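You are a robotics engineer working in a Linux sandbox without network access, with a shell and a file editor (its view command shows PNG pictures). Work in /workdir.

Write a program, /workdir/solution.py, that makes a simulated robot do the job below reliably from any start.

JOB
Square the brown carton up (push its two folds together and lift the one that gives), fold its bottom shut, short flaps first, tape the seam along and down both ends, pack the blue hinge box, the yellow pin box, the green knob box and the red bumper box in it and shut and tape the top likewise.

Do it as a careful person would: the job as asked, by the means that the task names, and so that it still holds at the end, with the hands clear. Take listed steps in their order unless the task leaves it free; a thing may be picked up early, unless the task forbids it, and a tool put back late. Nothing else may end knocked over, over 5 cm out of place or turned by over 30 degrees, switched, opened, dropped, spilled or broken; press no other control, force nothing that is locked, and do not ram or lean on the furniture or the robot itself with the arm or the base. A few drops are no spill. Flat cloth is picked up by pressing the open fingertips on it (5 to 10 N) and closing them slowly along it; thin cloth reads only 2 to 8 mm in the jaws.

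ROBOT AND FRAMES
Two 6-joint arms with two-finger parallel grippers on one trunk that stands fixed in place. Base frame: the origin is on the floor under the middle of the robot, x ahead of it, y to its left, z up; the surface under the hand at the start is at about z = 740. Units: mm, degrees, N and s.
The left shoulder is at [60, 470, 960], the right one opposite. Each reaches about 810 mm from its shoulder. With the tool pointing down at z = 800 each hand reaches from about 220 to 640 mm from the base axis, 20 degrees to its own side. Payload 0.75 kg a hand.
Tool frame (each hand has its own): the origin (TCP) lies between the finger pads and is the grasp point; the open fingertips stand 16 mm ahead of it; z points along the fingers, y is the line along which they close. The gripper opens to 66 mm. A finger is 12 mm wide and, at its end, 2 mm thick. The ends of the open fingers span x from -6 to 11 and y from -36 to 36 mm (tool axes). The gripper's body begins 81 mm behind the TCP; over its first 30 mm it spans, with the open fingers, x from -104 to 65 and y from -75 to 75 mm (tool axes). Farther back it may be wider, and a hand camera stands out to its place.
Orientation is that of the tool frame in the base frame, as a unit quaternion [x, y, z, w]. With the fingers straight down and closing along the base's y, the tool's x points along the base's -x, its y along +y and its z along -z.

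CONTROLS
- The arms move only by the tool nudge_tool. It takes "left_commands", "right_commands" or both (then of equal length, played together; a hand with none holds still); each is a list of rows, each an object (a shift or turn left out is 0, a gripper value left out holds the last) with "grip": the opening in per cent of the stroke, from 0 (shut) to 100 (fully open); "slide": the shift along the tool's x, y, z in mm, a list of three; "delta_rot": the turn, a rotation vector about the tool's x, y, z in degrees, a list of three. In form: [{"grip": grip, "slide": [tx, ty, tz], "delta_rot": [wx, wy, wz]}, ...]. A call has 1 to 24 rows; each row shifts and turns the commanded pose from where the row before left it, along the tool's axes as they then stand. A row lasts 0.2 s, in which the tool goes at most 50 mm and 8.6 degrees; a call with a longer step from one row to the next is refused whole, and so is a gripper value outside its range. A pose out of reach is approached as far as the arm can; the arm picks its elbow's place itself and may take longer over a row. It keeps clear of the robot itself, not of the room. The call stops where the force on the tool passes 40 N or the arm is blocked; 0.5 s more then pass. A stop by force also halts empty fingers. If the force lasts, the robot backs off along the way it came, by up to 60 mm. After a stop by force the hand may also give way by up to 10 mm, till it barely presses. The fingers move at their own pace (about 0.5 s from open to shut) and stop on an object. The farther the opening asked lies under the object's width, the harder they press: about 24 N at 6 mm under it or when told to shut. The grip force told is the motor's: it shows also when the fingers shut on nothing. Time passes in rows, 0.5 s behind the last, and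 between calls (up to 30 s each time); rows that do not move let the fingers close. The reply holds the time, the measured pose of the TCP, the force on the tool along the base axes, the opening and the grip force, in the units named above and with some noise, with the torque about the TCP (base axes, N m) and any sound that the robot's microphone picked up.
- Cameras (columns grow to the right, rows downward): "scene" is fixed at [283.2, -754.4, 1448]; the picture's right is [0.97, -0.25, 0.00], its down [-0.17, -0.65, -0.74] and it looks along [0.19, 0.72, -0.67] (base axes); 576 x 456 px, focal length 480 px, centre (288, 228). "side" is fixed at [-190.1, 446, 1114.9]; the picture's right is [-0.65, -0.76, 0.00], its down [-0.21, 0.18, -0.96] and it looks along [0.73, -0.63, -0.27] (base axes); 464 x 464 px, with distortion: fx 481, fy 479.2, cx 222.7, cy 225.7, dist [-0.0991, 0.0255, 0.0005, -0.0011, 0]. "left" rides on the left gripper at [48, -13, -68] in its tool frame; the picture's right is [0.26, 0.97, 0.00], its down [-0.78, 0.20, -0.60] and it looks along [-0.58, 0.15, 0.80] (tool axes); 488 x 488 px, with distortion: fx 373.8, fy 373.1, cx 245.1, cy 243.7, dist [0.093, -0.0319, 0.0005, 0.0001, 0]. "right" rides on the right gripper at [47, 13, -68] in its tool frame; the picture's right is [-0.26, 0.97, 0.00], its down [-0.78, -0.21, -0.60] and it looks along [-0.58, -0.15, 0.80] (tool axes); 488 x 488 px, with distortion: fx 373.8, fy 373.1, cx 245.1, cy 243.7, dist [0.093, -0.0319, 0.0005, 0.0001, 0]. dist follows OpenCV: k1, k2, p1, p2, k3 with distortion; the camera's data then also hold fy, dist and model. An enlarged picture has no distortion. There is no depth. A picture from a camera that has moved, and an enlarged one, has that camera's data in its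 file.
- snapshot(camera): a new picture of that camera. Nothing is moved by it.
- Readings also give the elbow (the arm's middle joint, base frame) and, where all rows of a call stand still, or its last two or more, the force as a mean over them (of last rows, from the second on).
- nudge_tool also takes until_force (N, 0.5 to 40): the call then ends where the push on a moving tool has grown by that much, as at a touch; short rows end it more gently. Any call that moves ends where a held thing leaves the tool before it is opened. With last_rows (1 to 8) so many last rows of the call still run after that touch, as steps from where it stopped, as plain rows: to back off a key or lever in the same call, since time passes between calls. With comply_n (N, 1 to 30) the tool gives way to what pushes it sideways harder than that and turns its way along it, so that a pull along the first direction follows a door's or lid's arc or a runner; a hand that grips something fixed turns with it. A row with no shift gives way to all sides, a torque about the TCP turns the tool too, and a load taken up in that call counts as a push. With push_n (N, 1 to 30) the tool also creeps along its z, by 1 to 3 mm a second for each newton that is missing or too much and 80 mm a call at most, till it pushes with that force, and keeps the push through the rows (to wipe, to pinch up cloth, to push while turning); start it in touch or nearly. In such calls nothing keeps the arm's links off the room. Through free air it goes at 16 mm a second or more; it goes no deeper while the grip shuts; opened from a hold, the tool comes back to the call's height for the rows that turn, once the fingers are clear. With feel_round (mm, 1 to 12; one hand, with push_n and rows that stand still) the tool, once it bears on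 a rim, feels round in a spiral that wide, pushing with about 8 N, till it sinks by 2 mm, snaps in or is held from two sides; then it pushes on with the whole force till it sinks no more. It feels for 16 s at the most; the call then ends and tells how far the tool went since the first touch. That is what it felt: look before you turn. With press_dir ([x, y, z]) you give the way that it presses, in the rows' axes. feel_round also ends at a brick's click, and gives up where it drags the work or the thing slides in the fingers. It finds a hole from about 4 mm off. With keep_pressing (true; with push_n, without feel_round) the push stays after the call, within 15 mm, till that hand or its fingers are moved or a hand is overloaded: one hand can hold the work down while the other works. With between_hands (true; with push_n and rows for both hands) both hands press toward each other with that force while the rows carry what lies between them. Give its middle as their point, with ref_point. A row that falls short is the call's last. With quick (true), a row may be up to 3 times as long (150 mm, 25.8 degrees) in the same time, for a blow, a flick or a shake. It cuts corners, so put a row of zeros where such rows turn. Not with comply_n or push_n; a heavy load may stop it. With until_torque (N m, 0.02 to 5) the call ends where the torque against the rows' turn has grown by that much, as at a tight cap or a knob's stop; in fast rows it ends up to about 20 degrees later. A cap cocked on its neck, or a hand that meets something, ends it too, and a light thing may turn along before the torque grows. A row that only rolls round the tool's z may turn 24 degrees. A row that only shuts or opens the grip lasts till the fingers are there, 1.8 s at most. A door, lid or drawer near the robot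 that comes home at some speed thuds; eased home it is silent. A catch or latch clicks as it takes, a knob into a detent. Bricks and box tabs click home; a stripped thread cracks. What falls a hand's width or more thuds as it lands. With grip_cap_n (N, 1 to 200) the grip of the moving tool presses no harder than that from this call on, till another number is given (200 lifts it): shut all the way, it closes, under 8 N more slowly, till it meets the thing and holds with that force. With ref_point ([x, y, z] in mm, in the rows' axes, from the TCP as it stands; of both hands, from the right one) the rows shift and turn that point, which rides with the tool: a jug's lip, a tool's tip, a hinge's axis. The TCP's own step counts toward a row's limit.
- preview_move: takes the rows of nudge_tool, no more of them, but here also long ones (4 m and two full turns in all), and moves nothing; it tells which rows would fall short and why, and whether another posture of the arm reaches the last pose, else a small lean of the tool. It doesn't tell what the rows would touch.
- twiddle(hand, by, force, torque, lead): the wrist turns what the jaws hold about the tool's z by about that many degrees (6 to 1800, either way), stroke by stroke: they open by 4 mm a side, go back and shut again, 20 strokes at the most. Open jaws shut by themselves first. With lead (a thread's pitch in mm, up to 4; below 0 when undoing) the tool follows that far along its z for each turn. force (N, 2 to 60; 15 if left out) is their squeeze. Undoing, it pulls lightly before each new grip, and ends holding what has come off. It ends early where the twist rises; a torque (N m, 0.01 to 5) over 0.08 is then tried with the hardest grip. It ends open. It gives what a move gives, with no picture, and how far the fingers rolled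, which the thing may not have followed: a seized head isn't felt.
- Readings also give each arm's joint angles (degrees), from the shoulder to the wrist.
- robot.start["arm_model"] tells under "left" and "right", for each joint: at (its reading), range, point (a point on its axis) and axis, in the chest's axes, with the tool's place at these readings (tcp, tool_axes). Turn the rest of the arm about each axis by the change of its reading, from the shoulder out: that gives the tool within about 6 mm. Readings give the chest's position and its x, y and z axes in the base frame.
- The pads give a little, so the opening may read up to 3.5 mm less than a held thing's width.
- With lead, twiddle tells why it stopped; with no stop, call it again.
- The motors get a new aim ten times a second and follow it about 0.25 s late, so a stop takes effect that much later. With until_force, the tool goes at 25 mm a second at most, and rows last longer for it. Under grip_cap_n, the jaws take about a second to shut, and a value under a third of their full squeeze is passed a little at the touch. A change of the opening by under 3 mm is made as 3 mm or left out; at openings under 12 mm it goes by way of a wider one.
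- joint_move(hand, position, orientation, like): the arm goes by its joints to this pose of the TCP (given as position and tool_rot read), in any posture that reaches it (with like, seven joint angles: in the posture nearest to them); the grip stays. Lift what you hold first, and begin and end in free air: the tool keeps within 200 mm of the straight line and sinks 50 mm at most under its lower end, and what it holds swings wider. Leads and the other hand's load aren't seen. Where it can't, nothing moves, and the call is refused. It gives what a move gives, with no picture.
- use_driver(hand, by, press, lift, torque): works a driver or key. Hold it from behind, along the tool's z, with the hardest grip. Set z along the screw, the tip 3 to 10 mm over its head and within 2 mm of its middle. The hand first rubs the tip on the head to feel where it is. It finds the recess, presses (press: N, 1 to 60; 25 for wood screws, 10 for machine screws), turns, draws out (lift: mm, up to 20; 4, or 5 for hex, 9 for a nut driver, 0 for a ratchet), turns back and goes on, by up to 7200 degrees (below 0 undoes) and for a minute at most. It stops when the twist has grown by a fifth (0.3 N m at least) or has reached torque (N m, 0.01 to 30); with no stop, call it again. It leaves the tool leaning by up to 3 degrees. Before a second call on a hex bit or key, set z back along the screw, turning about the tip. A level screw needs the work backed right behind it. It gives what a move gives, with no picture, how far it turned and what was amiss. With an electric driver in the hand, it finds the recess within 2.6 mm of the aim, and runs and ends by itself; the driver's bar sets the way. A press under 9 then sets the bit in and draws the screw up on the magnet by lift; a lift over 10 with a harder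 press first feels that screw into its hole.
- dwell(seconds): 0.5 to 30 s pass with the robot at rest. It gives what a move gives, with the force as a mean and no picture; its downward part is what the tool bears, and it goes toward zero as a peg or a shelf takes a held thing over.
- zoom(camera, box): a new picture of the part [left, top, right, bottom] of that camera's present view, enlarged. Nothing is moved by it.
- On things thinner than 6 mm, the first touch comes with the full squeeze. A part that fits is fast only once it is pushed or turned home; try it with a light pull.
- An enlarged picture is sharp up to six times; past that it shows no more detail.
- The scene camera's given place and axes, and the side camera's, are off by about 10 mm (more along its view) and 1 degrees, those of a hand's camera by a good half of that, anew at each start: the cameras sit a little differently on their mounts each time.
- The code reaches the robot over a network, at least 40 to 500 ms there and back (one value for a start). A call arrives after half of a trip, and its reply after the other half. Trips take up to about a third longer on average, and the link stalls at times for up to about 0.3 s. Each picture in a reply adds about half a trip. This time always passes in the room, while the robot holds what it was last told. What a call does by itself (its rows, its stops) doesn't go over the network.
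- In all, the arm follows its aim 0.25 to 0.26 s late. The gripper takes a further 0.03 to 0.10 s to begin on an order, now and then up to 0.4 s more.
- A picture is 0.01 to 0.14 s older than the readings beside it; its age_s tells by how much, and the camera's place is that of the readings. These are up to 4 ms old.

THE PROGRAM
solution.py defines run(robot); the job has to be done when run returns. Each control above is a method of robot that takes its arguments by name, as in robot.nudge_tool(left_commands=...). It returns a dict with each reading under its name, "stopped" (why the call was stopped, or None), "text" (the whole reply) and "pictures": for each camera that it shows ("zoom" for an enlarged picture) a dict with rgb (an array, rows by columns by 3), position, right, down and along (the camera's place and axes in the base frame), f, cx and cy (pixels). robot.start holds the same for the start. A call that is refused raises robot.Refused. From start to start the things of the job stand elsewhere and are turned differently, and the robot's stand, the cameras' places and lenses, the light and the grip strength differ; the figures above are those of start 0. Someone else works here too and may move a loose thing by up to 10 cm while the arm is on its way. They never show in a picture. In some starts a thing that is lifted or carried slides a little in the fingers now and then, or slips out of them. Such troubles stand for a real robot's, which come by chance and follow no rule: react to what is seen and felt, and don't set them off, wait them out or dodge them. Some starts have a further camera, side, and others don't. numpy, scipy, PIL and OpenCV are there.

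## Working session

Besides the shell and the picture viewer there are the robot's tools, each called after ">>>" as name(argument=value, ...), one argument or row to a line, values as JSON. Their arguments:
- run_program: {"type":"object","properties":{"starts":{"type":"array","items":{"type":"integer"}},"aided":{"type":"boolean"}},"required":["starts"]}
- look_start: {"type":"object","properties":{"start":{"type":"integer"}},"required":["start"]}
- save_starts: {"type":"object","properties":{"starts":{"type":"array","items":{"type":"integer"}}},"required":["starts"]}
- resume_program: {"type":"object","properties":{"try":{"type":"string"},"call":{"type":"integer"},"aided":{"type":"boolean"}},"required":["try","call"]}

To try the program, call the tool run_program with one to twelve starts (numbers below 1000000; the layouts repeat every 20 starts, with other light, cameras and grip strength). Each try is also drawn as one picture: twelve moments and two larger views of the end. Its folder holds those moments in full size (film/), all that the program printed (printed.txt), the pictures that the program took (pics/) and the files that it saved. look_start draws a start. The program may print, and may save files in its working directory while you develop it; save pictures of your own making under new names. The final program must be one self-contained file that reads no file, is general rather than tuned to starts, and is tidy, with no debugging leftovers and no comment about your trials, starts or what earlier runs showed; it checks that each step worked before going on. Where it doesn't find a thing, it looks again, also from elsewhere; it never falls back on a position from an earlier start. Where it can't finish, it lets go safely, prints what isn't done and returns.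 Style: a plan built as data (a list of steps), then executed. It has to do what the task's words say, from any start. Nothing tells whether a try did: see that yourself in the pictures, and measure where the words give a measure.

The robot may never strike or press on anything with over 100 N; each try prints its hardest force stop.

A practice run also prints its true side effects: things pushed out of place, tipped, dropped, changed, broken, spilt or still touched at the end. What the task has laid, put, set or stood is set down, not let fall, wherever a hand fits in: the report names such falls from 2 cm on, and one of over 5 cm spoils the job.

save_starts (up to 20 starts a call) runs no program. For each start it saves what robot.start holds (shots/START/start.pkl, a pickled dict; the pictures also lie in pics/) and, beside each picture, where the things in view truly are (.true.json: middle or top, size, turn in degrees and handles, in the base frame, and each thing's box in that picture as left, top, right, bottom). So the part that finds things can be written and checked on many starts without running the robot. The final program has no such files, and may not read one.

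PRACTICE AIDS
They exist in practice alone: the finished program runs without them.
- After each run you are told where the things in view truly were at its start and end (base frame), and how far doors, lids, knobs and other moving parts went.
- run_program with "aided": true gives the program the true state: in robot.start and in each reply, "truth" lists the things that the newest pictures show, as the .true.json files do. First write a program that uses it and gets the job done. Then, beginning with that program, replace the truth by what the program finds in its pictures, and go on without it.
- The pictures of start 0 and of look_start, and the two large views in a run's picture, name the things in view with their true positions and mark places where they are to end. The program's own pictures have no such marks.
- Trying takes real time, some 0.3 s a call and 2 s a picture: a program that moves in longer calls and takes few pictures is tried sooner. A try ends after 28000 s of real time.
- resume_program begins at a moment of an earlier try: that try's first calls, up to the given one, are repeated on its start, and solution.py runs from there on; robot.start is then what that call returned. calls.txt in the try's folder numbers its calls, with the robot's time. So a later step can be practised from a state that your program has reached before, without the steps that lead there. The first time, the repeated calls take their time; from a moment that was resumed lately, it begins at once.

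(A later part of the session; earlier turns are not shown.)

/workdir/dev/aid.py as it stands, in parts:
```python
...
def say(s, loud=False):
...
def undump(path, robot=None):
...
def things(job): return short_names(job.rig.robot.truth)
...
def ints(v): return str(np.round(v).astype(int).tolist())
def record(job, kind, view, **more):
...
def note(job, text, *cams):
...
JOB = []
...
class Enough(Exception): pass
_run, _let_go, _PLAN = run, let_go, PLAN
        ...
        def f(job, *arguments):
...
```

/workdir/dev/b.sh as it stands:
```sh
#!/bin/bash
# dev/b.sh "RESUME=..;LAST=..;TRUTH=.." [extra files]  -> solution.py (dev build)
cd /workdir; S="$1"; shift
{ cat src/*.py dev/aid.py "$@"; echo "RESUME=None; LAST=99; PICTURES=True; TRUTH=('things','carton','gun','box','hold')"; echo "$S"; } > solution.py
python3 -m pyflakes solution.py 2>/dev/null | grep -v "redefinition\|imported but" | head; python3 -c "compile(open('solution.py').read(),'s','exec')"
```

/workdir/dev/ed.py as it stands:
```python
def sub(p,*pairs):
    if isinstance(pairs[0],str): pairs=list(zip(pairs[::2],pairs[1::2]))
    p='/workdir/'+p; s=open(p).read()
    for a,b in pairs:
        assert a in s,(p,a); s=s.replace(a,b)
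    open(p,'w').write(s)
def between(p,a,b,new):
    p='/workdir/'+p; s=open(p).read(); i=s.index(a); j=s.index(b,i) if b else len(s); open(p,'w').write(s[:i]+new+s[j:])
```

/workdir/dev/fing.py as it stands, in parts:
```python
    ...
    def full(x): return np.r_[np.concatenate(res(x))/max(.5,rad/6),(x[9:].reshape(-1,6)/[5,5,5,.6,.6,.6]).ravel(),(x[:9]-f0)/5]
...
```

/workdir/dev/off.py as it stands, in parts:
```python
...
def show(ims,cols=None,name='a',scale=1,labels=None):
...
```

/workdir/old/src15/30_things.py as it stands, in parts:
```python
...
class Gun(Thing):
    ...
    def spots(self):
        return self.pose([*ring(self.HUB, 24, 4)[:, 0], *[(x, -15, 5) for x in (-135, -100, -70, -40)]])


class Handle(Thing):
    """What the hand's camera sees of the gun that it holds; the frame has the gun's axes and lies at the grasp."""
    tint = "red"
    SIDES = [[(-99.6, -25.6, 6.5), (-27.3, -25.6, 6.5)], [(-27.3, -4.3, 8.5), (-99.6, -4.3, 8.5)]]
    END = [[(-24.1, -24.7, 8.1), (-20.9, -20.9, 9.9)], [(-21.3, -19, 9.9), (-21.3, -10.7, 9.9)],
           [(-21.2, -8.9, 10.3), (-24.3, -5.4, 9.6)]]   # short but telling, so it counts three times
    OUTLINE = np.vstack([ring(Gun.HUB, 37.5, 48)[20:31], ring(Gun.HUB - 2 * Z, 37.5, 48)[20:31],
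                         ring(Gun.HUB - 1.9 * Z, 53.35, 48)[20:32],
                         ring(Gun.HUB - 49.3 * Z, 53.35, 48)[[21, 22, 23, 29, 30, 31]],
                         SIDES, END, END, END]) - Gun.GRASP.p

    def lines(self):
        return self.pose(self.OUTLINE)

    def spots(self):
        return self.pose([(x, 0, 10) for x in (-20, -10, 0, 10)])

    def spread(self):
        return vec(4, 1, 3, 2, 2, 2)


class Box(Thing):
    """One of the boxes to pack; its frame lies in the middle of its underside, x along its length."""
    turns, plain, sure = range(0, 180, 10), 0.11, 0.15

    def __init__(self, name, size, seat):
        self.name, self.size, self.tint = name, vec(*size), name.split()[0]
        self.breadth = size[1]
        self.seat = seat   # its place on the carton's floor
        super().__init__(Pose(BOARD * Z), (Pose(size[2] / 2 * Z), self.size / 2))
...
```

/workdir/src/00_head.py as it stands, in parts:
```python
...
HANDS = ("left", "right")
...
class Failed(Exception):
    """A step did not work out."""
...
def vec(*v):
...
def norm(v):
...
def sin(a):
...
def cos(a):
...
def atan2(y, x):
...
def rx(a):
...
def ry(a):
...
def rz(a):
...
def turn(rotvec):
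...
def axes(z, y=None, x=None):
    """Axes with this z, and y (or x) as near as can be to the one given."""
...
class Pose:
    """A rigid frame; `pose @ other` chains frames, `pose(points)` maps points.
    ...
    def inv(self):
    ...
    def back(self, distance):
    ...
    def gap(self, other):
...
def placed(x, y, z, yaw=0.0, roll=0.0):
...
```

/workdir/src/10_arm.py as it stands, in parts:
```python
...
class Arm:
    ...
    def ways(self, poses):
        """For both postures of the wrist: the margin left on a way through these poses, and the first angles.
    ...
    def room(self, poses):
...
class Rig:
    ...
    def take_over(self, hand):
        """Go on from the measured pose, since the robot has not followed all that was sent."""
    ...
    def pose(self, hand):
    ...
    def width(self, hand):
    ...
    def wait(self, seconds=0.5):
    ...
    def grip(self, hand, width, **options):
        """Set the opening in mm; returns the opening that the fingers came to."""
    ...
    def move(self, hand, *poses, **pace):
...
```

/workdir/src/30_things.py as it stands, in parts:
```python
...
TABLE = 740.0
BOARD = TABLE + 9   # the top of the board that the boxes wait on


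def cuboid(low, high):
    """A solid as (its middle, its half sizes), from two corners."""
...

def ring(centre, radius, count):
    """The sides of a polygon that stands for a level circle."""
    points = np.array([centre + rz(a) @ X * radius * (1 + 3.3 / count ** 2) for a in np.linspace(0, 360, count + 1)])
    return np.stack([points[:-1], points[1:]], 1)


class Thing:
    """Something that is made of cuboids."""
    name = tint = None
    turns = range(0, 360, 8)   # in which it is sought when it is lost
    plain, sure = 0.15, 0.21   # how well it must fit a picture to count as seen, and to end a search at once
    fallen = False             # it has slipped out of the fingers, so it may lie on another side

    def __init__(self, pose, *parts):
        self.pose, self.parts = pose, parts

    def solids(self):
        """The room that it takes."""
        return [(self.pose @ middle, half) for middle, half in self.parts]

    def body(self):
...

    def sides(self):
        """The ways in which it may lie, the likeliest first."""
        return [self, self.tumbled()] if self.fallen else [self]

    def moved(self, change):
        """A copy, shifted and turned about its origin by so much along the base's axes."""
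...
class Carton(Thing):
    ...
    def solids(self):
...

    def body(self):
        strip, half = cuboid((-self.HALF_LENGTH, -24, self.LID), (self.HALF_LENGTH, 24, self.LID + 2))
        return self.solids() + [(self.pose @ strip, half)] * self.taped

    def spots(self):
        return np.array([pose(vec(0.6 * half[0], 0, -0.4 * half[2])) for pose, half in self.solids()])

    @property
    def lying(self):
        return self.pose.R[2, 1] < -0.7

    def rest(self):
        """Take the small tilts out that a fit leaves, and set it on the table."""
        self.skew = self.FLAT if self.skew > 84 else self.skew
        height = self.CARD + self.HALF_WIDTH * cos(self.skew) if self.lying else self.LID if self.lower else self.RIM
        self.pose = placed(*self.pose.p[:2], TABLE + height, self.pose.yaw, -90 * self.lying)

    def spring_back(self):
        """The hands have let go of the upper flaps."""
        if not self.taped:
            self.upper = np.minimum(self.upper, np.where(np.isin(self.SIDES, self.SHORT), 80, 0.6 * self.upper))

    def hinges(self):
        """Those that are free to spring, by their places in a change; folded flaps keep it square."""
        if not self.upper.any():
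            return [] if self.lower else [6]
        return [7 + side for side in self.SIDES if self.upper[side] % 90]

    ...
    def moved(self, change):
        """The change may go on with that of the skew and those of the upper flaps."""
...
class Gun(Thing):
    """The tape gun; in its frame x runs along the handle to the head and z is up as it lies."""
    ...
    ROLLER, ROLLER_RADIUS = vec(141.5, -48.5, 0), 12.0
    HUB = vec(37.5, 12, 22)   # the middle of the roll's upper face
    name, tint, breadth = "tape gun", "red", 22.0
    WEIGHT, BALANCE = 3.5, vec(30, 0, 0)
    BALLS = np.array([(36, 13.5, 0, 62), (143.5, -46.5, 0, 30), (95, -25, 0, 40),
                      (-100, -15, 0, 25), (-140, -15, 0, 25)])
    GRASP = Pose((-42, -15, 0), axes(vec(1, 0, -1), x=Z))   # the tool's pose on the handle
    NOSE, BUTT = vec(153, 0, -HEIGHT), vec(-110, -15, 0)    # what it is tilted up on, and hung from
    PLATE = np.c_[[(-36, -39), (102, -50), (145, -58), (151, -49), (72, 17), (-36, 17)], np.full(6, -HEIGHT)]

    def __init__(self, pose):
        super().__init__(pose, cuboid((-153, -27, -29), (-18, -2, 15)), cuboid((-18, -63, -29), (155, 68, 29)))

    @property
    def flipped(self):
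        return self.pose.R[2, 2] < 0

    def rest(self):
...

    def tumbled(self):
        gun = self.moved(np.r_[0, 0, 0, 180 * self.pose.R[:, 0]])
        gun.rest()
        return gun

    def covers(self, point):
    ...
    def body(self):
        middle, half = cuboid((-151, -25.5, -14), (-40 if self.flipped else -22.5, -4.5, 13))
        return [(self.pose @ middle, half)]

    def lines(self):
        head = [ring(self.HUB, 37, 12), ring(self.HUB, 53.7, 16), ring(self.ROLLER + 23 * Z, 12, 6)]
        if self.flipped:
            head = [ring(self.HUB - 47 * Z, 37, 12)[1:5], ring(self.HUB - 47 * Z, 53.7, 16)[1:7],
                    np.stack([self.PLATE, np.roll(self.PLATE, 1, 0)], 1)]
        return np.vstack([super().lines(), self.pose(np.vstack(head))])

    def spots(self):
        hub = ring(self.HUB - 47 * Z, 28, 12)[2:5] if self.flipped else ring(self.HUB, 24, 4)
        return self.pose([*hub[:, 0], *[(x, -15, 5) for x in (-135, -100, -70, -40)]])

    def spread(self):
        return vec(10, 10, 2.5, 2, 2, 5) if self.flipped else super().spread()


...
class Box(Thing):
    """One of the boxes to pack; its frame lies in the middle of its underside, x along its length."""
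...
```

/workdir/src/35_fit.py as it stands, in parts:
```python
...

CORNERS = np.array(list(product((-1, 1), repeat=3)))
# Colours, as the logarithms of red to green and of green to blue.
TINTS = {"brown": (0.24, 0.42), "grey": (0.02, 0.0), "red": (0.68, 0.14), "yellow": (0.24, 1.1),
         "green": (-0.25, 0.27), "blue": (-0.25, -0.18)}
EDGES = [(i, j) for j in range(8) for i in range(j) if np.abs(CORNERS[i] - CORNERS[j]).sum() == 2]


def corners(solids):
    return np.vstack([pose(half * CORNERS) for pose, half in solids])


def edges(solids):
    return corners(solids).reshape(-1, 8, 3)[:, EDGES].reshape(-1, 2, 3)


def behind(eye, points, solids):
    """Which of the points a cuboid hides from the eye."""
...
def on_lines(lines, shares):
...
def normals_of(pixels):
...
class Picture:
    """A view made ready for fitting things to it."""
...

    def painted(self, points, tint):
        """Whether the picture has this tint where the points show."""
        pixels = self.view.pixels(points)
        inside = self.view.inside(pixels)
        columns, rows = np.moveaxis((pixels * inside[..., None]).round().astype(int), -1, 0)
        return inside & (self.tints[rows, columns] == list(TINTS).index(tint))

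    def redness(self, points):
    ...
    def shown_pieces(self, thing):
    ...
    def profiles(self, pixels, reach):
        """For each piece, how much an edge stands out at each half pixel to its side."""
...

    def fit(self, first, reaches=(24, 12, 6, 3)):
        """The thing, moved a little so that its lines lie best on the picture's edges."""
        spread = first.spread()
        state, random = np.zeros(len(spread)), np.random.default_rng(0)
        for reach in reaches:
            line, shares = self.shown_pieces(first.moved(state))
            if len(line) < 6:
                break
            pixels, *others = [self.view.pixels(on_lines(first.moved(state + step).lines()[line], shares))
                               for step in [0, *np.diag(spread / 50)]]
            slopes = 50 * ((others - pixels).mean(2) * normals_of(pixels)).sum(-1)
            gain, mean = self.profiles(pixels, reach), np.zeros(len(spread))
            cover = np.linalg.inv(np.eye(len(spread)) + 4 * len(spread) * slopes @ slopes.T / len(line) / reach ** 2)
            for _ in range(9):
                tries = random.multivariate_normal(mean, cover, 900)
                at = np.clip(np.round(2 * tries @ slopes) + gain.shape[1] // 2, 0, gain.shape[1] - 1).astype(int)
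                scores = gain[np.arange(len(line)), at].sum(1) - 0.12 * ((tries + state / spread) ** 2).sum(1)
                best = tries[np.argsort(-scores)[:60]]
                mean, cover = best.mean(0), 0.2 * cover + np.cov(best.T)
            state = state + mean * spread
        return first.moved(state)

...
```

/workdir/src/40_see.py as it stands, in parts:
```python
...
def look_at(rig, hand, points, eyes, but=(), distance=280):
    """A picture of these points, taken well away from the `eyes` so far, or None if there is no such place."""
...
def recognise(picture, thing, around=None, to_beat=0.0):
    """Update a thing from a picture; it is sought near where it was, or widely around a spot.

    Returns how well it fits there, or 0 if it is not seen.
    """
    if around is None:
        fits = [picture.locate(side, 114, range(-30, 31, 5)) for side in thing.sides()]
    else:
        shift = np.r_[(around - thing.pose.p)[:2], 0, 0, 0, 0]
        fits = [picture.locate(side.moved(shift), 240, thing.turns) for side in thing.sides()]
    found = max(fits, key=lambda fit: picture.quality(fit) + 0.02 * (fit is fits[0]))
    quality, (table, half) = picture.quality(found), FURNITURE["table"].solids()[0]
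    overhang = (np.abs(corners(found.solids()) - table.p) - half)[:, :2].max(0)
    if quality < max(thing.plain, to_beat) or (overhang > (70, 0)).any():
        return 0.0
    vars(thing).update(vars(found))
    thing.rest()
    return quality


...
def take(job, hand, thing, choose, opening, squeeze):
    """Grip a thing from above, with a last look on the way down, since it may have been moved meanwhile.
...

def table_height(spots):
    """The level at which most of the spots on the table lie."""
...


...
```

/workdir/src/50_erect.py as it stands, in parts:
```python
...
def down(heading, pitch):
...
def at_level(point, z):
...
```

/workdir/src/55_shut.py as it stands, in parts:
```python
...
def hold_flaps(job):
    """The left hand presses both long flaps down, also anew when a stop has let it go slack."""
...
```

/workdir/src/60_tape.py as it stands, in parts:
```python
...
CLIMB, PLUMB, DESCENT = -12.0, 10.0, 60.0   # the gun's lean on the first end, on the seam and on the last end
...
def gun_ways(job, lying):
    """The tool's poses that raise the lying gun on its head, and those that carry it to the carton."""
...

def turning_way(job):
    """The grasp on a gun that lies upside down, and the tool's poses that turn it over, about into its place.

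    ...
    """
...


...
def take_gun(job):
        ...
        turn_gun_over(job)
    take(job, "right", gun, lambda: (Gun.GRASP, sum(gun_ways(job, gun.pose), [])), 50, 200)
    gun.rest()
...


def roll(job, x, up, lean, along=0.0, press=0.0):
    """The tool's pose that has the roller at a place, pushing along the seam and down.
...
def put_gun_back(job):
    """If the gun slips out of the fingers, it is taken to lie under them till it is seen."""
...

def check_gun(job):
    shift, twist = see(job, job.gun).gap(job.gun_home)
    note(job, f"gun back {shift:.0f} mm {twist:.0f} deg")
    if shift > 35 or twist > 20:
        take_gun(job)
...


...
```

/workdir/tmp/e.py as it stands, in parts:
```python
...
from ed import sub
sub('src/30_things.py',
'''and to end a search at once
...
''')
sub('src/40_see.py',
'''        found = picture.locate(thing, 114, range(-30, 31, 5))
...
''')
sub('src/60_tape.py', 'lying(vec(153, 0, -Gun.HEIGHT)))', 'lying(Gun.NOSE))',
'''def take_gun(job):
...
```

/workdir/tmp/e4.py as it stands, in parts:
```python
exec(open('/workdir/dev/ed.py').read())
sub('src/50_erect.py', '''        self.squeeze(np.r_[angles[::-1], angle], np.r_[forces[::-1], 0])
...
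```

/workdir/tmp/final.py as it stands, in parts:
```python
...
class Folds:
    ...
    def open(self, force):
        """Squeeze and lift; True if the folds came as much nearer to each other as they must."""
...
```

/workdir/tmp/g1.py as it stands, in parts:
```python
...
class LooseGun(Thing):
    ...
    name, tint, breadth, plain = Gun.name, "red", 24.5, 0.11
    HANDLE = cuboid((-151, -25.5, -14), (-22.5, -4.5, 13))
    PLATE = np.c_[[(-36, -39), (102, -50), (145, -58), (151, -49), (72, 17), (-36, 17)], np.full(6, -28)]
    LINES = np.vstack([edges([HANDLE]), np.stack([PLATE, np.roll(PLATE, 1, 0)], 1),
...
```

```bash
cd /workdir && cat > tmp/e1.py <<'E'
exec(open('/workdir/dev/ed.py').read())
sub('src/35_fit.py',
'''    def fit(self, first, reaches=(24, 12, 6, 3)):
        """The thing, moved a little so that its lines lie best on the picture's edges."""
        spread = first.spread()
        state, random = np.zeros(len(spread)), np.random.default_rng(0)
        for reach in reaches:
            line, shares = self.shown_pieces(first.moved(state))
            if len(line) < 6:
                break
            pixels, *others = [self.view.pixels(on_lines(first.moved(state + step).lines()[line], shares))
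                               for step in [0, *np.diag(spread / 50)]]
            slopes = 50 * ((others - pixels).mean(2) * normals_of(pixels)).sum(-1)
            gain, mean = self.profiles(pixels, reach), np.zeros(len(spread))
            cover = np.linalg.inv(np.eye(len(spread)) + 4 * len(spread) * slopes @ slopes.T / len(line) / reach ** 2)
            for _ in range(9):
                tries = random.multivariate_normal(mean, cover, 900)
                at = np.clip(np.round(2 * tries @ slopes) + gain.shape[1] // 2, 0, gain.shape[1] - 1).astype(int)
                scores = gain[np.arange(len(line)), at].sum(1) - 0.12 * ((tries + state / spread) ** 2).sum(1)
''',
'''    def evidence(self, thing, change, reach):
        """How far each piece of the changed thing moves with a further change, and its profile; None if few show."""
        line, shares = self.shown_pieces(thing.moved(change))
        if len(line) < 6:
            return None
        pixels, *others = [self.view.pixels(on_lines(thing.moved(change + step).lines()[line], shares))
                           for step in [0, *np.diag(thing.spread() / 50)]]
        return 50 * ((others - pixels).mean(2) * normals_of(pixels)).sum(-1), self.profiles(pixels, reach)

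    def fit(self, first, reaches=(24, 12, 6, 3), others=()):
        """The thing, moved a little so that its lines lie best on the edges in this picture and the others."""
        spread = first.spread()
        state, random = np.zeros(len(spread)), np.random.default_rng(0)
        for reach in reaches:
            found = list(filter(None, [picture.evidence(first, state, reach) for picture in (self, *others)]))
            if not found:
                break
            slopes, gain = np.hstack([pair[0] for pair in found]), np.vstack([pair[1] for pair in found])
            mean = np.zeros(len(spread))
            cover = np.linalg.inv(np.eye(len(spread)) + 4 * len(spread) * slopes @ slopes.T / len(gain) / reach ** 2)
            for _ in range(9):
                tries = random.multivariate_normal(mean, cover, 900)
                at = np.clip(np.round(2 * tries @ slopes) + gain.shape[1] // 2, 0, gain.shape[1] - 1).astype(int)
                scores = gain[np.arange(len(gain)), at].sum(1) - 0.12 * ((tries + state / spread) ** 2).sum(1)
''',
'''    def painted(self, points, tint):
        """Whether the picture has this tint where the points show."""
        pixels = self.view.pixels(points)
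        inside = self.view.inside(pixels)
        columns, rows = np.moveaxis((pixels * inside[..., None]).round().astype(int), -1, 0)
        return inside & (self.tints[rows, columns] == list(TINTS).index(tint))
''',
'''    def read(self, image, points):
        """An image's values where the points show, or 0 outside the picture."""
        pixels = self.view.pixels(points)
        inside = self.view.inside(pixels)
        columns, rows = np.moveaxis((pixels * inside[..., None]).round().astype(int), -1, 0)
        return inside * image[rows, columns]

    def painted(self, points, tint):
        """Whether the picture has this tint where the points show."""
        return self.read(self.tints == list(TINTS).index(tint), points)

    @cached_property
    def glow(self):
        """From 0 to 1, how plainly each pixel is red, and how plainly it is red or has the tape's colour."""
        warmth = self.colours[..., 1] / 2
        red = np.clip((warmth - self.colours[..., 2] - 0.08) / 0.15, 0, 1)
        either = np.maximum(red, np.clip((warmth - np.median(warmth) - 0.05) / 0.12, 0, 1))
        return [cv2.GaussianBlur(image, (0, 0), 2) for image in (red, either)]
''')
sub('src/30_things.py',
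'''    fallen = False             # it has slipped out of the fingers, so it may lie on another side
''','''    fallen = False             # it has slipped out of the fingers, so it may lie on any side
''',
'''        return [self, self.tumbled()] if self.fallen else [self]
''','''        return [self]

    def rest(self):
        """Take out what a fit has added, but the thing cannot have."""
''',
'''        """Take the small tilts out that a fit leaves, and set it on the table."""
''','',
'''    PLATE = np.c_[[(-36, -39), (102, -50), (145, -58), (151, -49), (72, 17), (-36, 17)], np.full(6, -HEIGHT)]
''','''    HANDLE = cuboid((-151, -25.5, -14), (-22.5, -4.5, 13))
''',
'''    @property
    def flipped(self):
        return self.pose.R[2, 2] < 0

    def rest(self):
        tilt = ry(-4) @ rx(180) if self.flipped else np.eye(3)
        self.pose = Pose(at_level(self.pose.p, TABLE + self.HEIGHT), rz(self.pose.yaw) @ tilt)

    def tumbled(self):
        gun = self.moved(np.r_[0, 0, 0, 180 * self.pose.R[:, 0]])
        gun.rest()
        return gun
''','''    def rest(self):
        self.pose = placed(*self.pose.p[:2], TABLE + self.HEIGHT, self.pose.yaw)
''',
'''        middle, half = cuboid((-151, -25.5, -14), (-40 if self.flipped else -22.5, -4.5, 13))
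        return [(self.pose @ middle, half)]
''','''        return [(self.pose @ self.HANDLE[0], self.HANDLE[1])]
''',
'''        if self.flipped:
            head = [ring(self.HUB - 47 * Z, 37, 12)[1:5], ring(self.HUB - 47 * Z, 53.7, 16)[1:7],
                    np.stack([self.PLATE, np.roll(self.PLATE, 1, 0)], 1)]
''','',
'''        hub = ring(self.HUB - 47 * Z, 28, 12)[2:5] if self.flipped else ring(self.HUB, 24, 4)
        return self.pose([*hub[:, 0], *[(x, -15, 5) for x in (-135, -100, -70, -40)]])

    def spread(self):
        return vec(10, 10, 2.5, 2, 2, 5) if self.flipped else super().spread()
''','''        return self.pose([*ring(self.HUB, 24, 4)[:, 0], *[(x, -15, 5) for x in (-135, -100, -70, -40)]])


class LooseGun(Thing):
    """The tape gun in any attitude, as it may lie after a fall."""
    name, tint, breadth, plain = Gun.name, Gun.tint, 24.5, 0.1
    PLATE = np.c_[[(-36, -39), (102, -50), (145, -58), (151, -49), (72, 17), (-36, 17)], np.full(6, -28)]
    LINES = np.vstack([edges([Gun.HANDLE]), np.stack([PLATE, np.roll(PLATE, 1, 0)], 1),
                       *[ring(Gun.HUB - z * Z, *size) for z in (1, 48) for size in ((37, 10), (53.7, 14))],
                       ring(Gun.ROLLER + 23 * Z, 12, 4)])
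    BODY = [Gun.HANDLE, cuboid((-34, -38, -29), (72, 15, -27.5)), cuboid((72, -46, -29), (108, -15, -27.5)),
            *[(Pose(Gun.HUB - 24.5 * Z, rz(angle)), vec(49, 20, 22.5)) for angle in (0, 45, 90, 135)]]
    RED = np.array(list(product((-146, -116, -86, -56), (-22, -8), (-9, 9))))   # points in the handle
    TAPE = np.vstack([*[ring(Gun.HUB - z * Z, 47, 8)[:, 0] for z in (6, 42)],   # and in the tape
                      *[np.linspace((90, -2, z), (141, -48, z), 4) for z in (12, -16)]])
    fallen = True   # till its attitude is known

    def __init__(self, pose):
        super().__init__(pose, *Gun(pose).parts)

    def body(self):
        return [(self.pose @ middle, half) for middle, half in self.BODY]

    def lines(self):
        return self.pose(self.LINES)

    def spots(self):
        return self.pose([(x, -15, 0) for x in range(-140, -39, 20)])

    def spread(self):
        return vec(6, 6, 6, 3, 3, 3) if self.fallen else super().spread()
''',
'''    def tumbled(self):
        box = Box(self.name, self.size[[0, 2, 1]], self.seat)
        box.pose = self.pose
        return box
''','''    def sides(self):
        tumbled = Box(self.name, self.size[[0, 2, 1]], self.seat)
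        tumbled.pose = self.pose
        return [self, tumbled] if self.fallen else [self]
''',
'''def ring(centre''','''def corners(solids):
    return np.vstack([pose(half * CORNERS) for pose, half in solids])


def edges(solids):
    return corners(solids).reshape(-1, 8, 3)[:, EDGES].reshape(-1, 2, 3)


def ring(centre''',
'''that the boxes wait on
''','''that the boxes wait on
CORNERS = np.array(list(product((-1, 1), repeat=3)))
EDGES = [(i, j) for j in range(8) for i in range(j) if np.abs(CORNERS[i] - CORNERS[j]).sum() == 2]
''')
sub('src/35_fit.py',
'''CORNERS = np.array(list(product((-1, 1), repeat=3)))
''','',
'''EDGES = [(i, j) for j in range(8) for i in range(j) if np.abs(CORNERS[i] - CORNERS[j]).sum() == 2]


def corners(solids):
    return np.vstack([pose(half * CORNERS) for pose, half in solids])


def edges(solids):
    return corners(solids).reshape(-1, 8, 3)[:, EDGES].reshape(-1, 2, 3)
''','')
sub('src/40_see.py',
'''    if quality < max(thing.plain, to_beat) or (overhang > (70, 0)).any():
''','''    if quality < max(thing.plain, to_beat) or around is not None and (overhang > (70, 0)).any():
''',
'''def table_height(spots):''','''def gun_guesses(pictures, around):
    """Poses near a spot in which the gun best covers what has its colours in all these pictures."""
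    def glow(kind, points):
        return np.mean([picture.read(picture.glow[kind], points) for picture in pictures], 0)

    grid = np.mgrid[-300:301:8, -300:301:8, 10:330:8].reshape(3, -1).T + at_level(around, TABLE)
    votes, random = glow(0, grid).astype(float) ** 6 + 1e-12, np.random.default_rng(0)
    butts, turns = random.choice(grid, 6000, p=votes / votes.sum()), Rotation.random(6000, 0).as_matrix()
    for size in np.geomspace(14, 2, 12):
        red, tape = [butts[:, None] + np.einsum("nij,mj->nmi", turns, points - Gun.BUTT)
                     for points in (LooseGun.RED, LooseGun.TAPE)]
        sunk = np.hstack([red, tape])[..., 2].min(1) < TABLE - 8
        best = np.argsort(sunk - (glow(0, red) + glow(1, red)).mean(1) / 2 - glow(1, tape).mean(1))[:1000]
        marks = np.hstack([red[best, 0], tape[best, 0], tape[best, 12], tape[best, -1]])
        best = best[~np.triu(cdist(marks, marks) < 4 * size + 10, 1).any(0)][:40]   # of like ones only the first
        guesses = [LooseGun(Pose(butts[i], turns[i]) @ Pose(-Gun.BUTT)) for i in best[:10]]
        best = np.repeat(best, 60)
        noise = size * random.normal(size=(len(best), 6)) * (0.7, 0.7, 0.7, 2, 0.7, 0.7)
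        noise[::60] = 0
        butts = butts[best] + noise[:, :3]
        turns = turns[best] @ Rotation.from_rotvec(noise[:, 3:], degrees=True).as_matrix()
    return guesses


def find_fallen_gun(job):
    """Look from several sides till a close view bears out how the gun lies."""
    def quality(guess):
        return np.mean([picture.quality(guess) for picture in pictures])

    for spot in (job.gun.pose.p, job.gun_home.p, job.carton.pose.p):
        points, eyes, pictures, gun = at_level(spot, TABLE + 40) + CORNERS * (170, 170, 0), [], [], None
        for _ in range(6):
            picture = look_at(job.rig, "right", points, eyes, but=(Gun.name,))
            if not picture:
                break
            pictures = [picture, *pictures[:3]]
            if len(pictures) >= 3:
                was, guesses = gun, gun_guesses(pictures, spot)
                gun = max((picture.fit(guess, (20, 12, 6, 3), pictures[1:]) for guess in guesses), key=quality)
                note(job, f"loose {quality(gun):.2f} {picture.quality(gun):.2f} {gun.pose.p} {gun.pose.R[:, 2]}")
                if was and max(gun.pose.gap(was.pose)) < 20 and min(quality(gun), picture.quality(gun)) > gun.plain:
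                    gun.fallen = False
                    return gun
                if quality(gun) > gun.plain / 2:
                    points = corners(gun.solids())
    raise Failed("the fallen tape gun is nowhere to be seen")


def table_height(spots):''')
s=open('src/60_tape.py').read()
a=s.index('def turning_way'); b=s.index('    take(job, "right", gun, lambda: (Gun.GRASP')
s=s[:a]+'''def homing_way(job, gun):
    """The grasp on the butt of the fallen gun, and the tool's poses that lay it about in its place.

    It pivots between the pads and comes to hang; tilting the hand then sets its nose ahead.
    If it stood on edge, it is let go leaning toward its flat side.
    """
    butt, (_, v, w), ways = gun.pose(Gun.BUTT), gun.pose.R.T, []
    across, slant = (v, 0) if abs(v[2]) < abs(w[2]) else (-w, -40)
    for side, pitch, askew, around in product((1, -1), (0, 25, -25), (0, 25, -25), (0, 360)):
        first = Pose(at_level(butt, max(butt[2], TABLE + 23)),
                     turn(pitch * across) @ axes(across[2] * across - Z, y=side * across))
        last = placed(*job.gun_home(Gun.BUTT + 5 * Z), job.gun_home.yaw + askew, slant)
        laying = [last @ Pose(275 * vec(1 - cos(angle), 0, sin(angle)), axes(down(X, 90 - 0.65 * angle), y=side * Y))
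                  for angle in range(70, -1, -10)]
        swing = (last.yaw + atan2(*across[:2])) % 360 - around
        hanging = [Pose(at_level(butt + share * (laying[0].p - butt), min(butt[2] + 285, TABLE + 400)),
                        rz(share * swing) @ axes(-Z, y=side * across)) for share in np.linspace(0, 1, 7)]
        way = [*hanging, Pose(hanging[-1].p, laying[0].R), *laying]
        ease = job.rig.ease("right", [first, *way], but=(gun.name, "table"))
        ways.append((min(ease, 12) - (abs(pitch) + abs(askew)) / 10 - abs(swing) / 100, gun.pose.inv() @ first, way))
    return max(ways, key=lambda way: way[0])[1:]


def fetch_gun_home(job):
    """Bring a gun that has slipped out of the fingers back to about its place, the right side up."""
    rig, gun = job.rig, job.gun
    for _ in range(4):
        rig.blocks[gun.name] = loose = find_fallen_gun(job)
        gun.pose = loose.pose
        gun.rest()
        if max(gun.pose.gap(loose.pose)) < 10 and max(np.divide(gun.pose.gap(job.gun_home), (110, 45))) < 1:
            gun.fallen, rig.blocks[gun.name] = False, gun
            return
        _, way = take(job, "right", loose, lambda: homing_way(job, loose), 50, 200)
        try:
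            rig.move("right", *way, step=12, swing=4)
        finally:
            gun.pose, rig.blocks[gun.name] = placed(*rig.pose("right").p, job.gun_home.yaw) @ Pose(-Gun.BUTT), gun
            gun.rest()
        note(job, "laid", "right")
        rig.grip("right", 56)
        rig.move("right", way[-1].back(90), step=12)
    raise Failed("the tape gun does not come to lie the right side up")


def take_gun(job):
    rig, gun = job.rig, job.gun
    if gun.fallen:
        fetch_gun_home(job)
'''+s[b:]
s=s.replace('''def check_gun(job):
''','''def check_gun(job):
    if job.gun.fallen:
        fetch_gun_home(job)
''')
open('src/60_tape.py','w').write(s)
E
python3 tmp/e1.py && cat > tmp/t3.py <<'E'
exec(open('/workdir/dev/off.py').read())
def draw(p,g):
    im=p.view.rgb.copy(); line,sh=p.shown_pieces(g)
    for px in p.view.pixels(on_lines(g.lines()[line],sh)): cv2.line(im,tuple(np.round(px[0]*8).astype(int)),tuple(np.round(px[-1]*8).astype(int)),(0,255,255),1,cv2.LINE_AA,3)
    return im
def tell(g): return f"{ints(g.pose.p)} u{ints(100*g.pose.R[:,0])} w{ints(100*g.pose.R[:,2])}"
def fit_loose(P,around):
    fits=[P[0].fit(g,(20,12,6,3),P[1:]) for g in gun_guesses(P,around)]
    return sorted([(np.mean([p.quality(g) for p in P]),g,i) for i,g in enumerate(fits)],key=lambda p:-p[0])
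if __name__=='__main__':
    ims=[]; job,_=undump('/workdir/runs/104_start374/11.ck'); JOB[:]=[job]; rig=job.rig
    for files,around in (([f'108_start374/see_{n}_tape.pk' for n in (281,284,287,293,299,305)],vec(413,-577,0)),(sorted(f[14:] for f in glob.glob('/workdir/runs/106_start374/see_*fallen.pk')),vec(413,-577,0))):
        P=[Picture(undump('/workdir/runs/'+f)['view']) for f in files]
        for sel in ([0,1,2],[1,2,4],[3,4,5]):
            t=time.time(); pics=[P[i] for i in sel]
            r=fit_loose(pics,around); print(sel,' '.join(f'{q:.2f}/{i}' for q,_,i in r[:5]),tell(r[0][1]),f'{time.time()-t:.1f}s')
        ims+=[draw(p,r[0][1]) for p in P[2:6]]
        g=r[0][1]; t=time.time(); grasp,way=homing_way(job,g); print(time.time()-t,rig.arms['right'].room([g.pose@grasp+90*Z,g.pose@grasp,*way]))
        for p in [g.pose@grasp]+way: print('  ',ints(p.p),'z',ints(100*p.R[:,2]),'y',ints(100*p.R[:,1]))
    show(ims,4,scale=.65)
E
python3 tmp/t3.py
```

```text
[0, 1, 2] 0.11/7 0.11/5 0.11/4 0.10/3 0.10/1 [495, -639, 793] u[-46, 81, 36] w[-87, -49, 0] 1.5s
[1, 2, 4] 0.12/7 0.11/0 0.11/4 0.11/3 0.11/1 [487, -623, 801] u[-43, 80, 42] w[-88, -48, 1] 1.4s
[3, 4, 5] 0.17/0 0.17/1 0.17/2 0.17/3 0.17/4 [493, -637, 792] u[-46, 82, 34] w[-87, -49, 1] 1.3s
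0.4803321361541748 -99.0
   [547, -731, 768] z [-1, 0, -100] y [87, 49, -1]
   [547, -731, 1053] z [0, 0, -100] y [87, 49, 0]
   [540, -675, 1053] z [0, 0, -100] y [75, 67, 0]
   [533, -619, 1053] z [0, 0, -100] y [59, 81, 0]
   [526, -563, 1053] z [0, 0, -100] y [41, 91, 0]
   [519, -506, 1053] z [0, 0, -100] y [21, 98, 0]
   [512, -450, 1053] z [0, 0, -100] y [0, 100, 0]
   [505, -394, 1053] z [0, 0, -100] y [-21, 98, 0]
   [505, -394, 1053] z [79, -29, -54] y [-16, 75, -64]
   [505, -394, 972] z [79, -29, -54] y [-16, 75, -64]
   [465, -416, 956] z [72, -35, -60] y [-16, 75, -64]
   [431, -442, 935] z [64, -41, -65] y [-16, 75, -64]
   [402, -470, 909] z [55, -47, -69] y [-16, 75, -64]
   [381, -501, 879] z [46, -52, -72] y [-16, 75, -64]
   [367, -532, 846] z [35, -56, -75] y [-16, 75, -64]
   [361, -564, 811] z [25, -60, -76] y [-16, 75, -64]
   [364, -595, 774] z [14, -63, -77] y [-16, 75, -64]
[0, 1, 2] 0.15/3 0.15/2 0.14/0 0.14/1 0.14/4 [362, -615, 761] u[-54, 83, 9] w[-13, 2, -99] 1.4s
[1, 2, 4] 0.16/3 0.16/0 0.16/1 0.16/8 0.16/2 [359, -616, 767] u[-54, 84, 4] w[-3, 3, -100] 1.5s
[3, 4, 5] 0.22/0 0.22/1 0.22/6 0.21/2 0.21/3 [359, -618, 769] u[-54, 84, 4] w[5, 8, -100] 1.5s
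0.683265209197998 27.489203867620148
   [405, -719, 763] z [7, 4, -100] y [84, 53, 8]
   [405, -719, 1048] z [0, 0, -100] y [85, 53, 0]
   [428, -692, 1048] z [0, 0, -100] y [72, 69, 0]
   [450, -665, 1048] z [0, 0, -100] y [56, 83, 0]
   [473, -638, 1048] z [0, 0, -100] y [39, 92, 0]
   [495, -611, 1048] z [0, 0, -100] y [19, 98, 0]
   [518, -583, 1048] z [0, 0, -100] y [-1, 100, 0]
   [540, -556, 1048] z [0, 0, -100] y [-21, 98, 0]
   [540, -556, 1048] z [70, 15, -70] y [-21, 98, 0]
   [540, -556, 1032] z [70, 15, -70] y [-21, 98, 0]
   [498, -565, 1012] z [61, 13, -78] y [-21, 98, 0]
   [460, -574, 985] z [52, 11, -84] y [-21, 98, 0]
   [427, -581, 951] z [43, 9, -90] y [-21, 98, 0]
   [400, -587, 912] z [33, 7, -94] y [-21, 98, 0]
   [380, -591, 868] z [22, 5, -97] y [-21, 98, 0]
   [368, -594, 822] z [11, 2, -99] y [-21, 98, 0]
   [364, -595, 774] z [0, 0, -100] y [-21, 98, 0]
```

```bash
cd /workdir && cat > tmp/e2.py <<'E'
s=open('src/60_tape.py').read()
a=s.index('    butt, (_, v, w), ways = '); b=s.index('        way = [*hanging, Pose(hanging')
s=s[:a]+'''    butt, (_, v, w), ways = gun.pose(Gun.BUTT), gun.pose.R.T, []
    across, slant = (v, 0) if abs(v[2]) < abs(w[2]) else (-w, -40)
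    raised = at_level(butt, min(butt[2] + 285, TABLE + 400)) - job.rig.arms["right"].shoulder
    raised = job.rig.arms["right"].shoulder + raised * [*[min(1, 470 / norm(raised))] * 2, 1]
    for side, pitch, askew, around in product((1, -1), (0, 25, -25), (0, 25, -25), (0, 360)):
        first = Pose(at_level(butt, max(butt[2], TABLE + 23)),
                     turn(pitch * across) @ axes(across[2] * across - Z, y=side * across))
        last = placed(*job.gun_home(Gun.BUTT + 5 * Z), job.gun_home.yaw + askew)
        laying = [last @ Pose(275 * vec(1 - cos(angle), 0, sin(angle)),
                              rx(slant * (1 - angle / 70)) @ axes(down(X, 90 - 0.65 * angle), y=side * Y))
                  for angle in range(70, -1, -10)]
        swing = (last.yaw + atan2(*across[:2])) % 360 - around
        hanging = [Pose(at_level(raised + share * (laying[0].p - raised), raised[2]),
                        rz(share * swing) @ axes(-Z, y=side * across)) for share in np.linspace(0, 1, 7)]
'''+s[b:]
open('src/60_tape.py','w').write(s)
E
python3 tmp/e2.py && cat > tmp/t1.py <<'E'
exec(open('/workdir/dev/off.py').read())
job,_=undump('/workdir/runs/104_start374/11.ck'); JOB[:]=[job]; rig=job.rig; rig.held['right']=[]
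from multiprocessing import Pool
def f(a):
    x,y,z,roll,pitch=a; out=[]
    for yaw in range(0,360,45):
        g=LooseGun(Pose((x,y,z),rz(yaw)@ry(pitch)@rx(roll)))
        grasp,way=homing_way(job,g)
        out.append(int(rig.ease('right',[g.pose@grasp,*way],but=('tape gun','table'))))
    return a,out
with Pool(4) as p:
    for r in p.map(f,[(x,y,z,roll,pitch) for x,y in [(370,-608),(500,-480),(520,-650),(620,-500)] for z,roll,pitch in ((769,0,0),(769,180,-4),(792,-90,-20),(782,90,-7))]+[(385,-220,958,0,0),(385,-220,958,180,0)]): print(*r)
E
nproc; time python3 tmp/t1.py
```

```text
2
(370, -608, 769, 0, 0) [26, 26, 26, 13, 16, 26, 26, 26]
(370, -608, 769, 180, -4) [16, 27, 27, 27, 27, 27, 27, 27]
(370, -608, 792, -90, -20) [26, 26, 26, 26, 26, 26, 26, 26]
(370, -608, 782, 90, -7) [26, 26, 26, 12, 12, 26, 26, 26]
(500, -480, 769, 0, 0) [26, 26, 26, 19, 16, 23, 13, 26]
(500, -480, 769, 180, -4) [16, 27, 27, 22, 15, 13, 16, 27]
(500, -480, 792, -90, -20) [-4, 26, 26, 21, 15, 22, 26, 26]
(500, -480, 782, 90, -7) [26, 26, 26, 21, -5, 21, 24, 26]
(520, -650, 769, 0, 0) [26, 26, 15, 16, 16, 19, 26, 26]
(520, -650, 769, 180, -4) [16, 27, 19, 21, 19, 13, 27, 27]
(520, -650, 792, -90, -20) [20, 26, 18, 21, 21, 17, 26, 26]
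(520, -650, 782, 90, -7) [26, 26, 17, 15, 11, 16, 26, 26]
(620, -500, 769, 0, 0) [26, 24, 7, 3, -29, -28, -7, 26]
(620, -500, 769, 180, -4) [16, 27, 12, 8, 0, -28, -36, 25]
(620, -500, 792, -90, -20) [-2, 26, 9, 6, -14, -29, -20, 26]
(620, -500, 782, 90, -7) [26, 26, 9, 6, -14, -30, -23, 26]
(385, -220, 958, 0, 0) [5, 11, 11, 11, 11, 11, -36, -26]
(385, -220, 958, 180, 0) [-14, 11, 11, 11, 11, 11, -18, -14]
real	0m52.454s
user	1m36.130s
sys	0m0.064s
```

```bash
cd /workdir && cat > tmp/p6.py <<'E'
# drop drill: let the gun fall at places on its way, and recover
def gun_truth(job):
    t = things(job).get('red tape gun'); return f"true {t['centre']} yaw{t['yaw']} tilt{t['tilt']} h{t['handles'][0]}" if t else 'true ?'
_ffg = find_fallen_gun
def find_fallen_gun(job):
    look = job.rig.look
    def looking(h):
        v = look(h); record(job, 'loose', v); return v
    job.rig.look = looking; job.rig.__class__.__getstate__ = lambda s: {k: v for k, v in vars(s).items() if k != 'look'}
    try: g = _ffg(job)
    finally: del job.rig.look; say(gun_truth(job))
    say(f'FOUND {ints(g.pose.p)} u{ints(100 * g.pose.R[:, 0])} w{ints(100 * g.pose.R[:, 2])}'); return g
def true_pose(job, thing, old=true_pose): return None if isinstance(thing, LooseGun) else old(job, thing)
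def let_fall(job, where):
    rig = job.rig
    if where[0] == 'w':
        rising, carried = gun_ways(job, job.gun_home); way = [*rising, rising[-1] + 15 * Z, *carried]
        if where[1] < len(way) - 1: rig.move('right', *way[-2:where[1] - 1:-1], step=25, swing=6)
    if where[0] == 't':
        rig.move('right', roll(job, -175, 50, CLIMB), roll(job, where[1], 50, 0), step=20)
    rig.grip('right', 36); rig.wait(1.5); rig.grip('right', 0); say(f'DROP {where} #{rig.robot.n} {gun_truth(job)}')
    _let_go(job)
def drill(job, wheres):
    for where in wheres:
        for again in range(3):
            try:
                if not job.hold:
                    hold_flaps(job); take_gun(job)
                break
            except Failed as why:
                say(f'FAILED #{job.rig.robot.n} {why}', True); _let_go(job)
        else: raise Enough
        say(f'IN HAND #{job.rig.robot.n}')
        if where: let_fall(job, where)
    put_gun_back(job); check_gun(job); raise Enough
def adopt(job, robot):
    rig = job.rig; rig.reply = robot.start
    for h in HANDS: rig.take_over(h)
    rig.robot.n = 263
    if rig.width('right') < 10: _let_go(job)
    try: drill(job, DROPS)
    except Enough: pass
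    globals()['LAST'] = 0
E
dev/b.sh "RESUME='104_start374/11';DROPS=['h',('w',12),('w',16),('w',14),None];PATCH='adopt(job, robot)'" tmp/p6.py
```

```text
(no output)
```

>>> resume_program(
  try="106_start374",
  call=263,
  aided=true,
)

```text
start 374: the program ran to its end; ended at 1051 s after 381 calls; force stops 0; side effects: spares carton back bottom is still touched; spares carton front bottom is still touched; picture: runs/109_start374/film.png
truly, at the start (base frame, mm): brown carton middle [449.0, -124.0, 742.0], turned -100.0 degrees; blue hinge box middle [388.0, 191.0, 769.0], turned -88.0 degrees; brown carton inside top [405.0, -116.0, 828.0], turned -100.0 degrees; yellow pin box middle [392.0, 77.0, 764.0], turned -88.0 degrees; green knob box middle [478.0, 194.0, 769.0], turned -88.0 degrees; red bumper box middle [482.0, 79.0, 761.0], turned -88.0 degrees; spares board middle [435.0, 138.0, 744.0], turned -88.0 degrees; brown carton left bottom flap middle [367.0, -74.0, 749.0], turned to 0.0 degrees (shut 90.0, open 0.0); brown carton front bottom flap middle [357.0, -107.0, 742.0], turned to 0.0 degrees (shut 90.0, open 0.0); brown carton back bottom flap middle [327.0, -275.0, 752.0], turned to 0.0 degrees (shut 90.0, open 0.0); brown carton left wall middle [456.0, -90.0, 749.0], turned to 2.0 degrees (shut 90.0, open 0.0); brown carton back wall middle [419.0, -291.0, 752.0], turned to 178.0 degrees (shut 90.0, open 0.0); brown carton left top flap middle [544.0, -106.0, 749.0], turned to 0.0 degrees (shut 90.0, open 0.0); brown carton front top flap middle [542.0, -141.0, 742.0], turned to 0.0 degrees (shut 90.0, open 0.0); brown carton back top flap middle [511.0, -308.0, 752.0], turned to 0.0 degrees (shut 90.0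, open 0.0)
truly, at the end (base frame, mm): brown carton middle [314.0, -241.0, 876.0], turned -52.0 degrees; blue hinge box middle [388.0, 191.0, 769.0], turned -88.0 degrees; brown carton inside top [383.0, -188.0, 921.0], turned -52.0 degrees; yellow pin box middle [392.0, 77.0, 764.0], turned -88.0 degrees; green knob box middle [478.0, 194.0, 769.0], turned -88.0 degrees; red bumper box middle [482.0, 79.0, 761.0], turned -88.0 degrees; brown carton left bottom flap middle [335.0, -128.0, 923.0], turned to 90.0 degrees (shut 90.0, open 0.0); brown carton front bottom flap middle [348.0, -214.0, 927.0], turned to 90.3 degrees (shut 90.0, open 0.0); brown carton back bottom flap middle [420.0, -165.0, 927.0], turned to 90.3 degrees (shut 90.0, open 0.0); brown carton left wall middle [310.0, -93.0, 876.0], turned to 88.4 degrees (shut 90.0, open 0.0); brown carton back wall middle [454.0, -138.0, 876.0], turned to 91.6 degrees (shut 90.0, open 0.0); brown carton right bottom flap middle [433.0, -251.0, 923.0], turned to 90.0 degrees (shut 90.0, open 0.0); brown carton left top flap middle [310.0, -93.0, 787.0], turned to 0.0 degrees (shut 90.0, open 0.0); brown carton front top flap middle [315.0, -240.0, 783.0], turned to 1.8 degrees (shut 90.0, open 0.0); brown carton back top flap middle [453.0, -139.0, 783.0], turned to 2.1 degrees (shut 90.0, open 0.0); brown carton right wall middle [459.0, -286.0, 876.0], turned to 88.4 degrees (shut 90.0, open 0.0)
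truly, parts that move: brown carton left bottom flap turns from 90 (shut) to 0 (open) degrees: 0 at the start, 0 to 90 on the way, 90 at the end; brown carton front bottom flap turns from 90 (shut) to 0 (open) degrees: 0 at the start, 0 to 90.3 on the way, 90.3 at the end; brown carton back bottom flap turns from 90 (shut) to 0 (open) degrees: 0 at the start, 0 to 90.3 on the way, 90.3 at the end; brown carton left wall turns from 90 (shut) to 0 (open) degrees: 2 at the start, 2 to 88.5 on the way, 88.4 at the end; brown carton back wall turns from 90 (shut) to 0 (open) degrees: 178 at the start, 91.5 to 178 on the way, 91.6 at the end; brown carton left top flap turns from 90 (shut) to 0 (open) degrees: 0 at the start, 0 to 0 on the way, 0 at the end; brown carton front top flap turns from 90 (shut) to 0 (open) degrees: 0 at the start, 0 to 2.3 on the way, 1.8 at the end; brown carton back top flap turns from 90 (shut) to 0 (open) degrees: 0 at the start, 0 to 2.2 on the way, 2.1 at the end
FAILED #452 the right hand does not get hold of the tape gun
FAILED #550 the right hand does not get hold of the tape gun
FAILED #640 the right hand does not get hold of the tape gun
end 644 [384, -189, 876] yaw128 k2 u[90, 90, 90, 90]
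```

```bash
cd /workdir; cat runs/109_start374/notes.txt | sed 's/ Le\[.*//' | cut -c1-200 | head -70
```

```text
IN HAND #263
DROP h #266 true ?
#283 loose 0.06 0.10 [ 526.6 -578.6  865.9] [-0.8 -0.5  0. ]
#286 loose 0.17 0.25 [ 562.1 -634.5  771.3] [ 0. -0.  1.]
#289 loose 0.06 0.02 [ 550.  -581.1  885.7] [ 1.  -0.2  0.1]
#292 loose 0.05 0.02 [ 546.2 -590.1  870.4] [ 0.9 -0.3  0.2]
#301 loose 0.25 0.24 [ 562.1 -634.1  773.3] [-0. -0.  1.]
#304 loose 0.25 0.25 [ 562.2 -634.5  773. ] [ 0. -0.  1.]
true ?
FOUND [562,-635,773] u[8,100,2] w[1,-2,100]
#307 saw tape q0.25 at[563,-635,774] 86 moved[1,0] 0
#316 glance tape True q0.23 moved[-1,-1,0] -0
#317 at the thing
#322 laid
#335 loose 0.26 0.25 [ 474.2 -556.2  772.3] [-0.  0.  1.]
#338 loose 0.26 0.28 [ 474.3 -555.5  772.2] [-0. -0.  1.]
true ?
FOUND [474,-555,772] u[98,22,2] w[-1,-3,100]
#341 saw tape q0.33 at[475,-557,769] 12 moved[0,-1] -0
#350 glance tape True q0.23 moved[-1,0,3] 0 err[-5,-5,3] 0.4
#351 at the thing
#354 hold[-41,-15,-3] phi45 tw1 roller[-452,39,-155]
#357 hold[-43,-15,4] phi48 tw1 roller[-323,113,-166]
#360 hold[-43,-15,3] phi48 tw1 roller[-209,8,-65]
IN HAND #360
DROP ('w',12) #365 true ?
#379 loose 0.25 0.27 [ 539.1 -499.5  790.5] [-0.4  0.9  0. ]
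#382 loose 0.23 0.19 [ 539.  -499.5  791.5] [-0.4  0.9 -0. ]
true ?
FOUND [539,-499,791] u[85,39,35] w[-42,91,-1]
#385 saw tape q0.20 at[539,-501,796] 25 moved[0,-2] -0
#392 glance tape False q0.07 moved[0,0,0] 0
#397 saw tape q0.22 at[536,-503,798] 24 moved[-3,-2] -0
#402 glance tape True q0.13 moved[2,4,-9] -0
#403 at the thing
#410 saw tape q0.22 at[536,-501,796] 23 moved[-1,-1] -1
#415 glance tape True q0.17 moved[1,3,-6] -0
#416 at the thing
#423 saw tape q0.21 at[538,-499,794] 22 moved[1,0] -1
#432 glance tape True q0.16 moved[-1,2,-6] 0
#433 at the thing
#440 saw tape q0.21 at[537,-498,794] 21 moved[0,-1] -1
#448 glance tape True q0.17 moved[0,1,-3] 0
#449 at the thing
FAILED #452 the right hand does not get hold of the tape gun
#467 loose 0.22 0.21 [ 538.2 -496.   790.9] [-0.4  0.9 -0. ]
#470 loose 0.21 0.17 [ 538.3 -496.1  790.5] [-0.4  0.9 -0. ]
true ?
FOUND [538,-496,790] u[87,34,37] w[-36,93,-1]
#473 saw tape q0.20 at[538,-500,796] 21 moved[0,-4] -1
#482 glance tape True q0.24 moved[0,3,-5] 0
#483 at the thing
#490 saw tape q0.21 at[536,-498,795] 21 moved[-2,-2] -0
#495 glance tape True q0.20 moved[0,2,-5] 0
#496 at the thing
#503 saw tape q0.21 at[537,-497,794] 20 moved[0,0] -1
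#512 glance tape True q0.25 moved[0,1,-2] 0
#513 at the thing
#520 saw tape q0.21 at[536,-496,795] 19 moved[0,0] -1
#529 glance tape True q0.25 moved[1,2,-3] 0
#530 at the thing
#537 saw tape q0.21 at[536,-496,794] 18 moved[-1,-1] -1
#546 glance tape True q0.24 moved[0,1,-2] 0
#547 at the thing
FAILED #550 the right hand does not get hold of the tape gun
#565 loose 0.24 0.28 [ 538.7 -492.8  789.4] [-0.3  0.9  0. ]
#568 loose 0.22 0.17 [ 538.2 -493.3  789.6] [-0.3  0.9  0. ]
true ?
FOUND [538,-493,790] u[88,29,38] w[-32,95,0]
#571 saw tape q0.21 at[537,-494,794] 17 moved[-2,-1] -1
```

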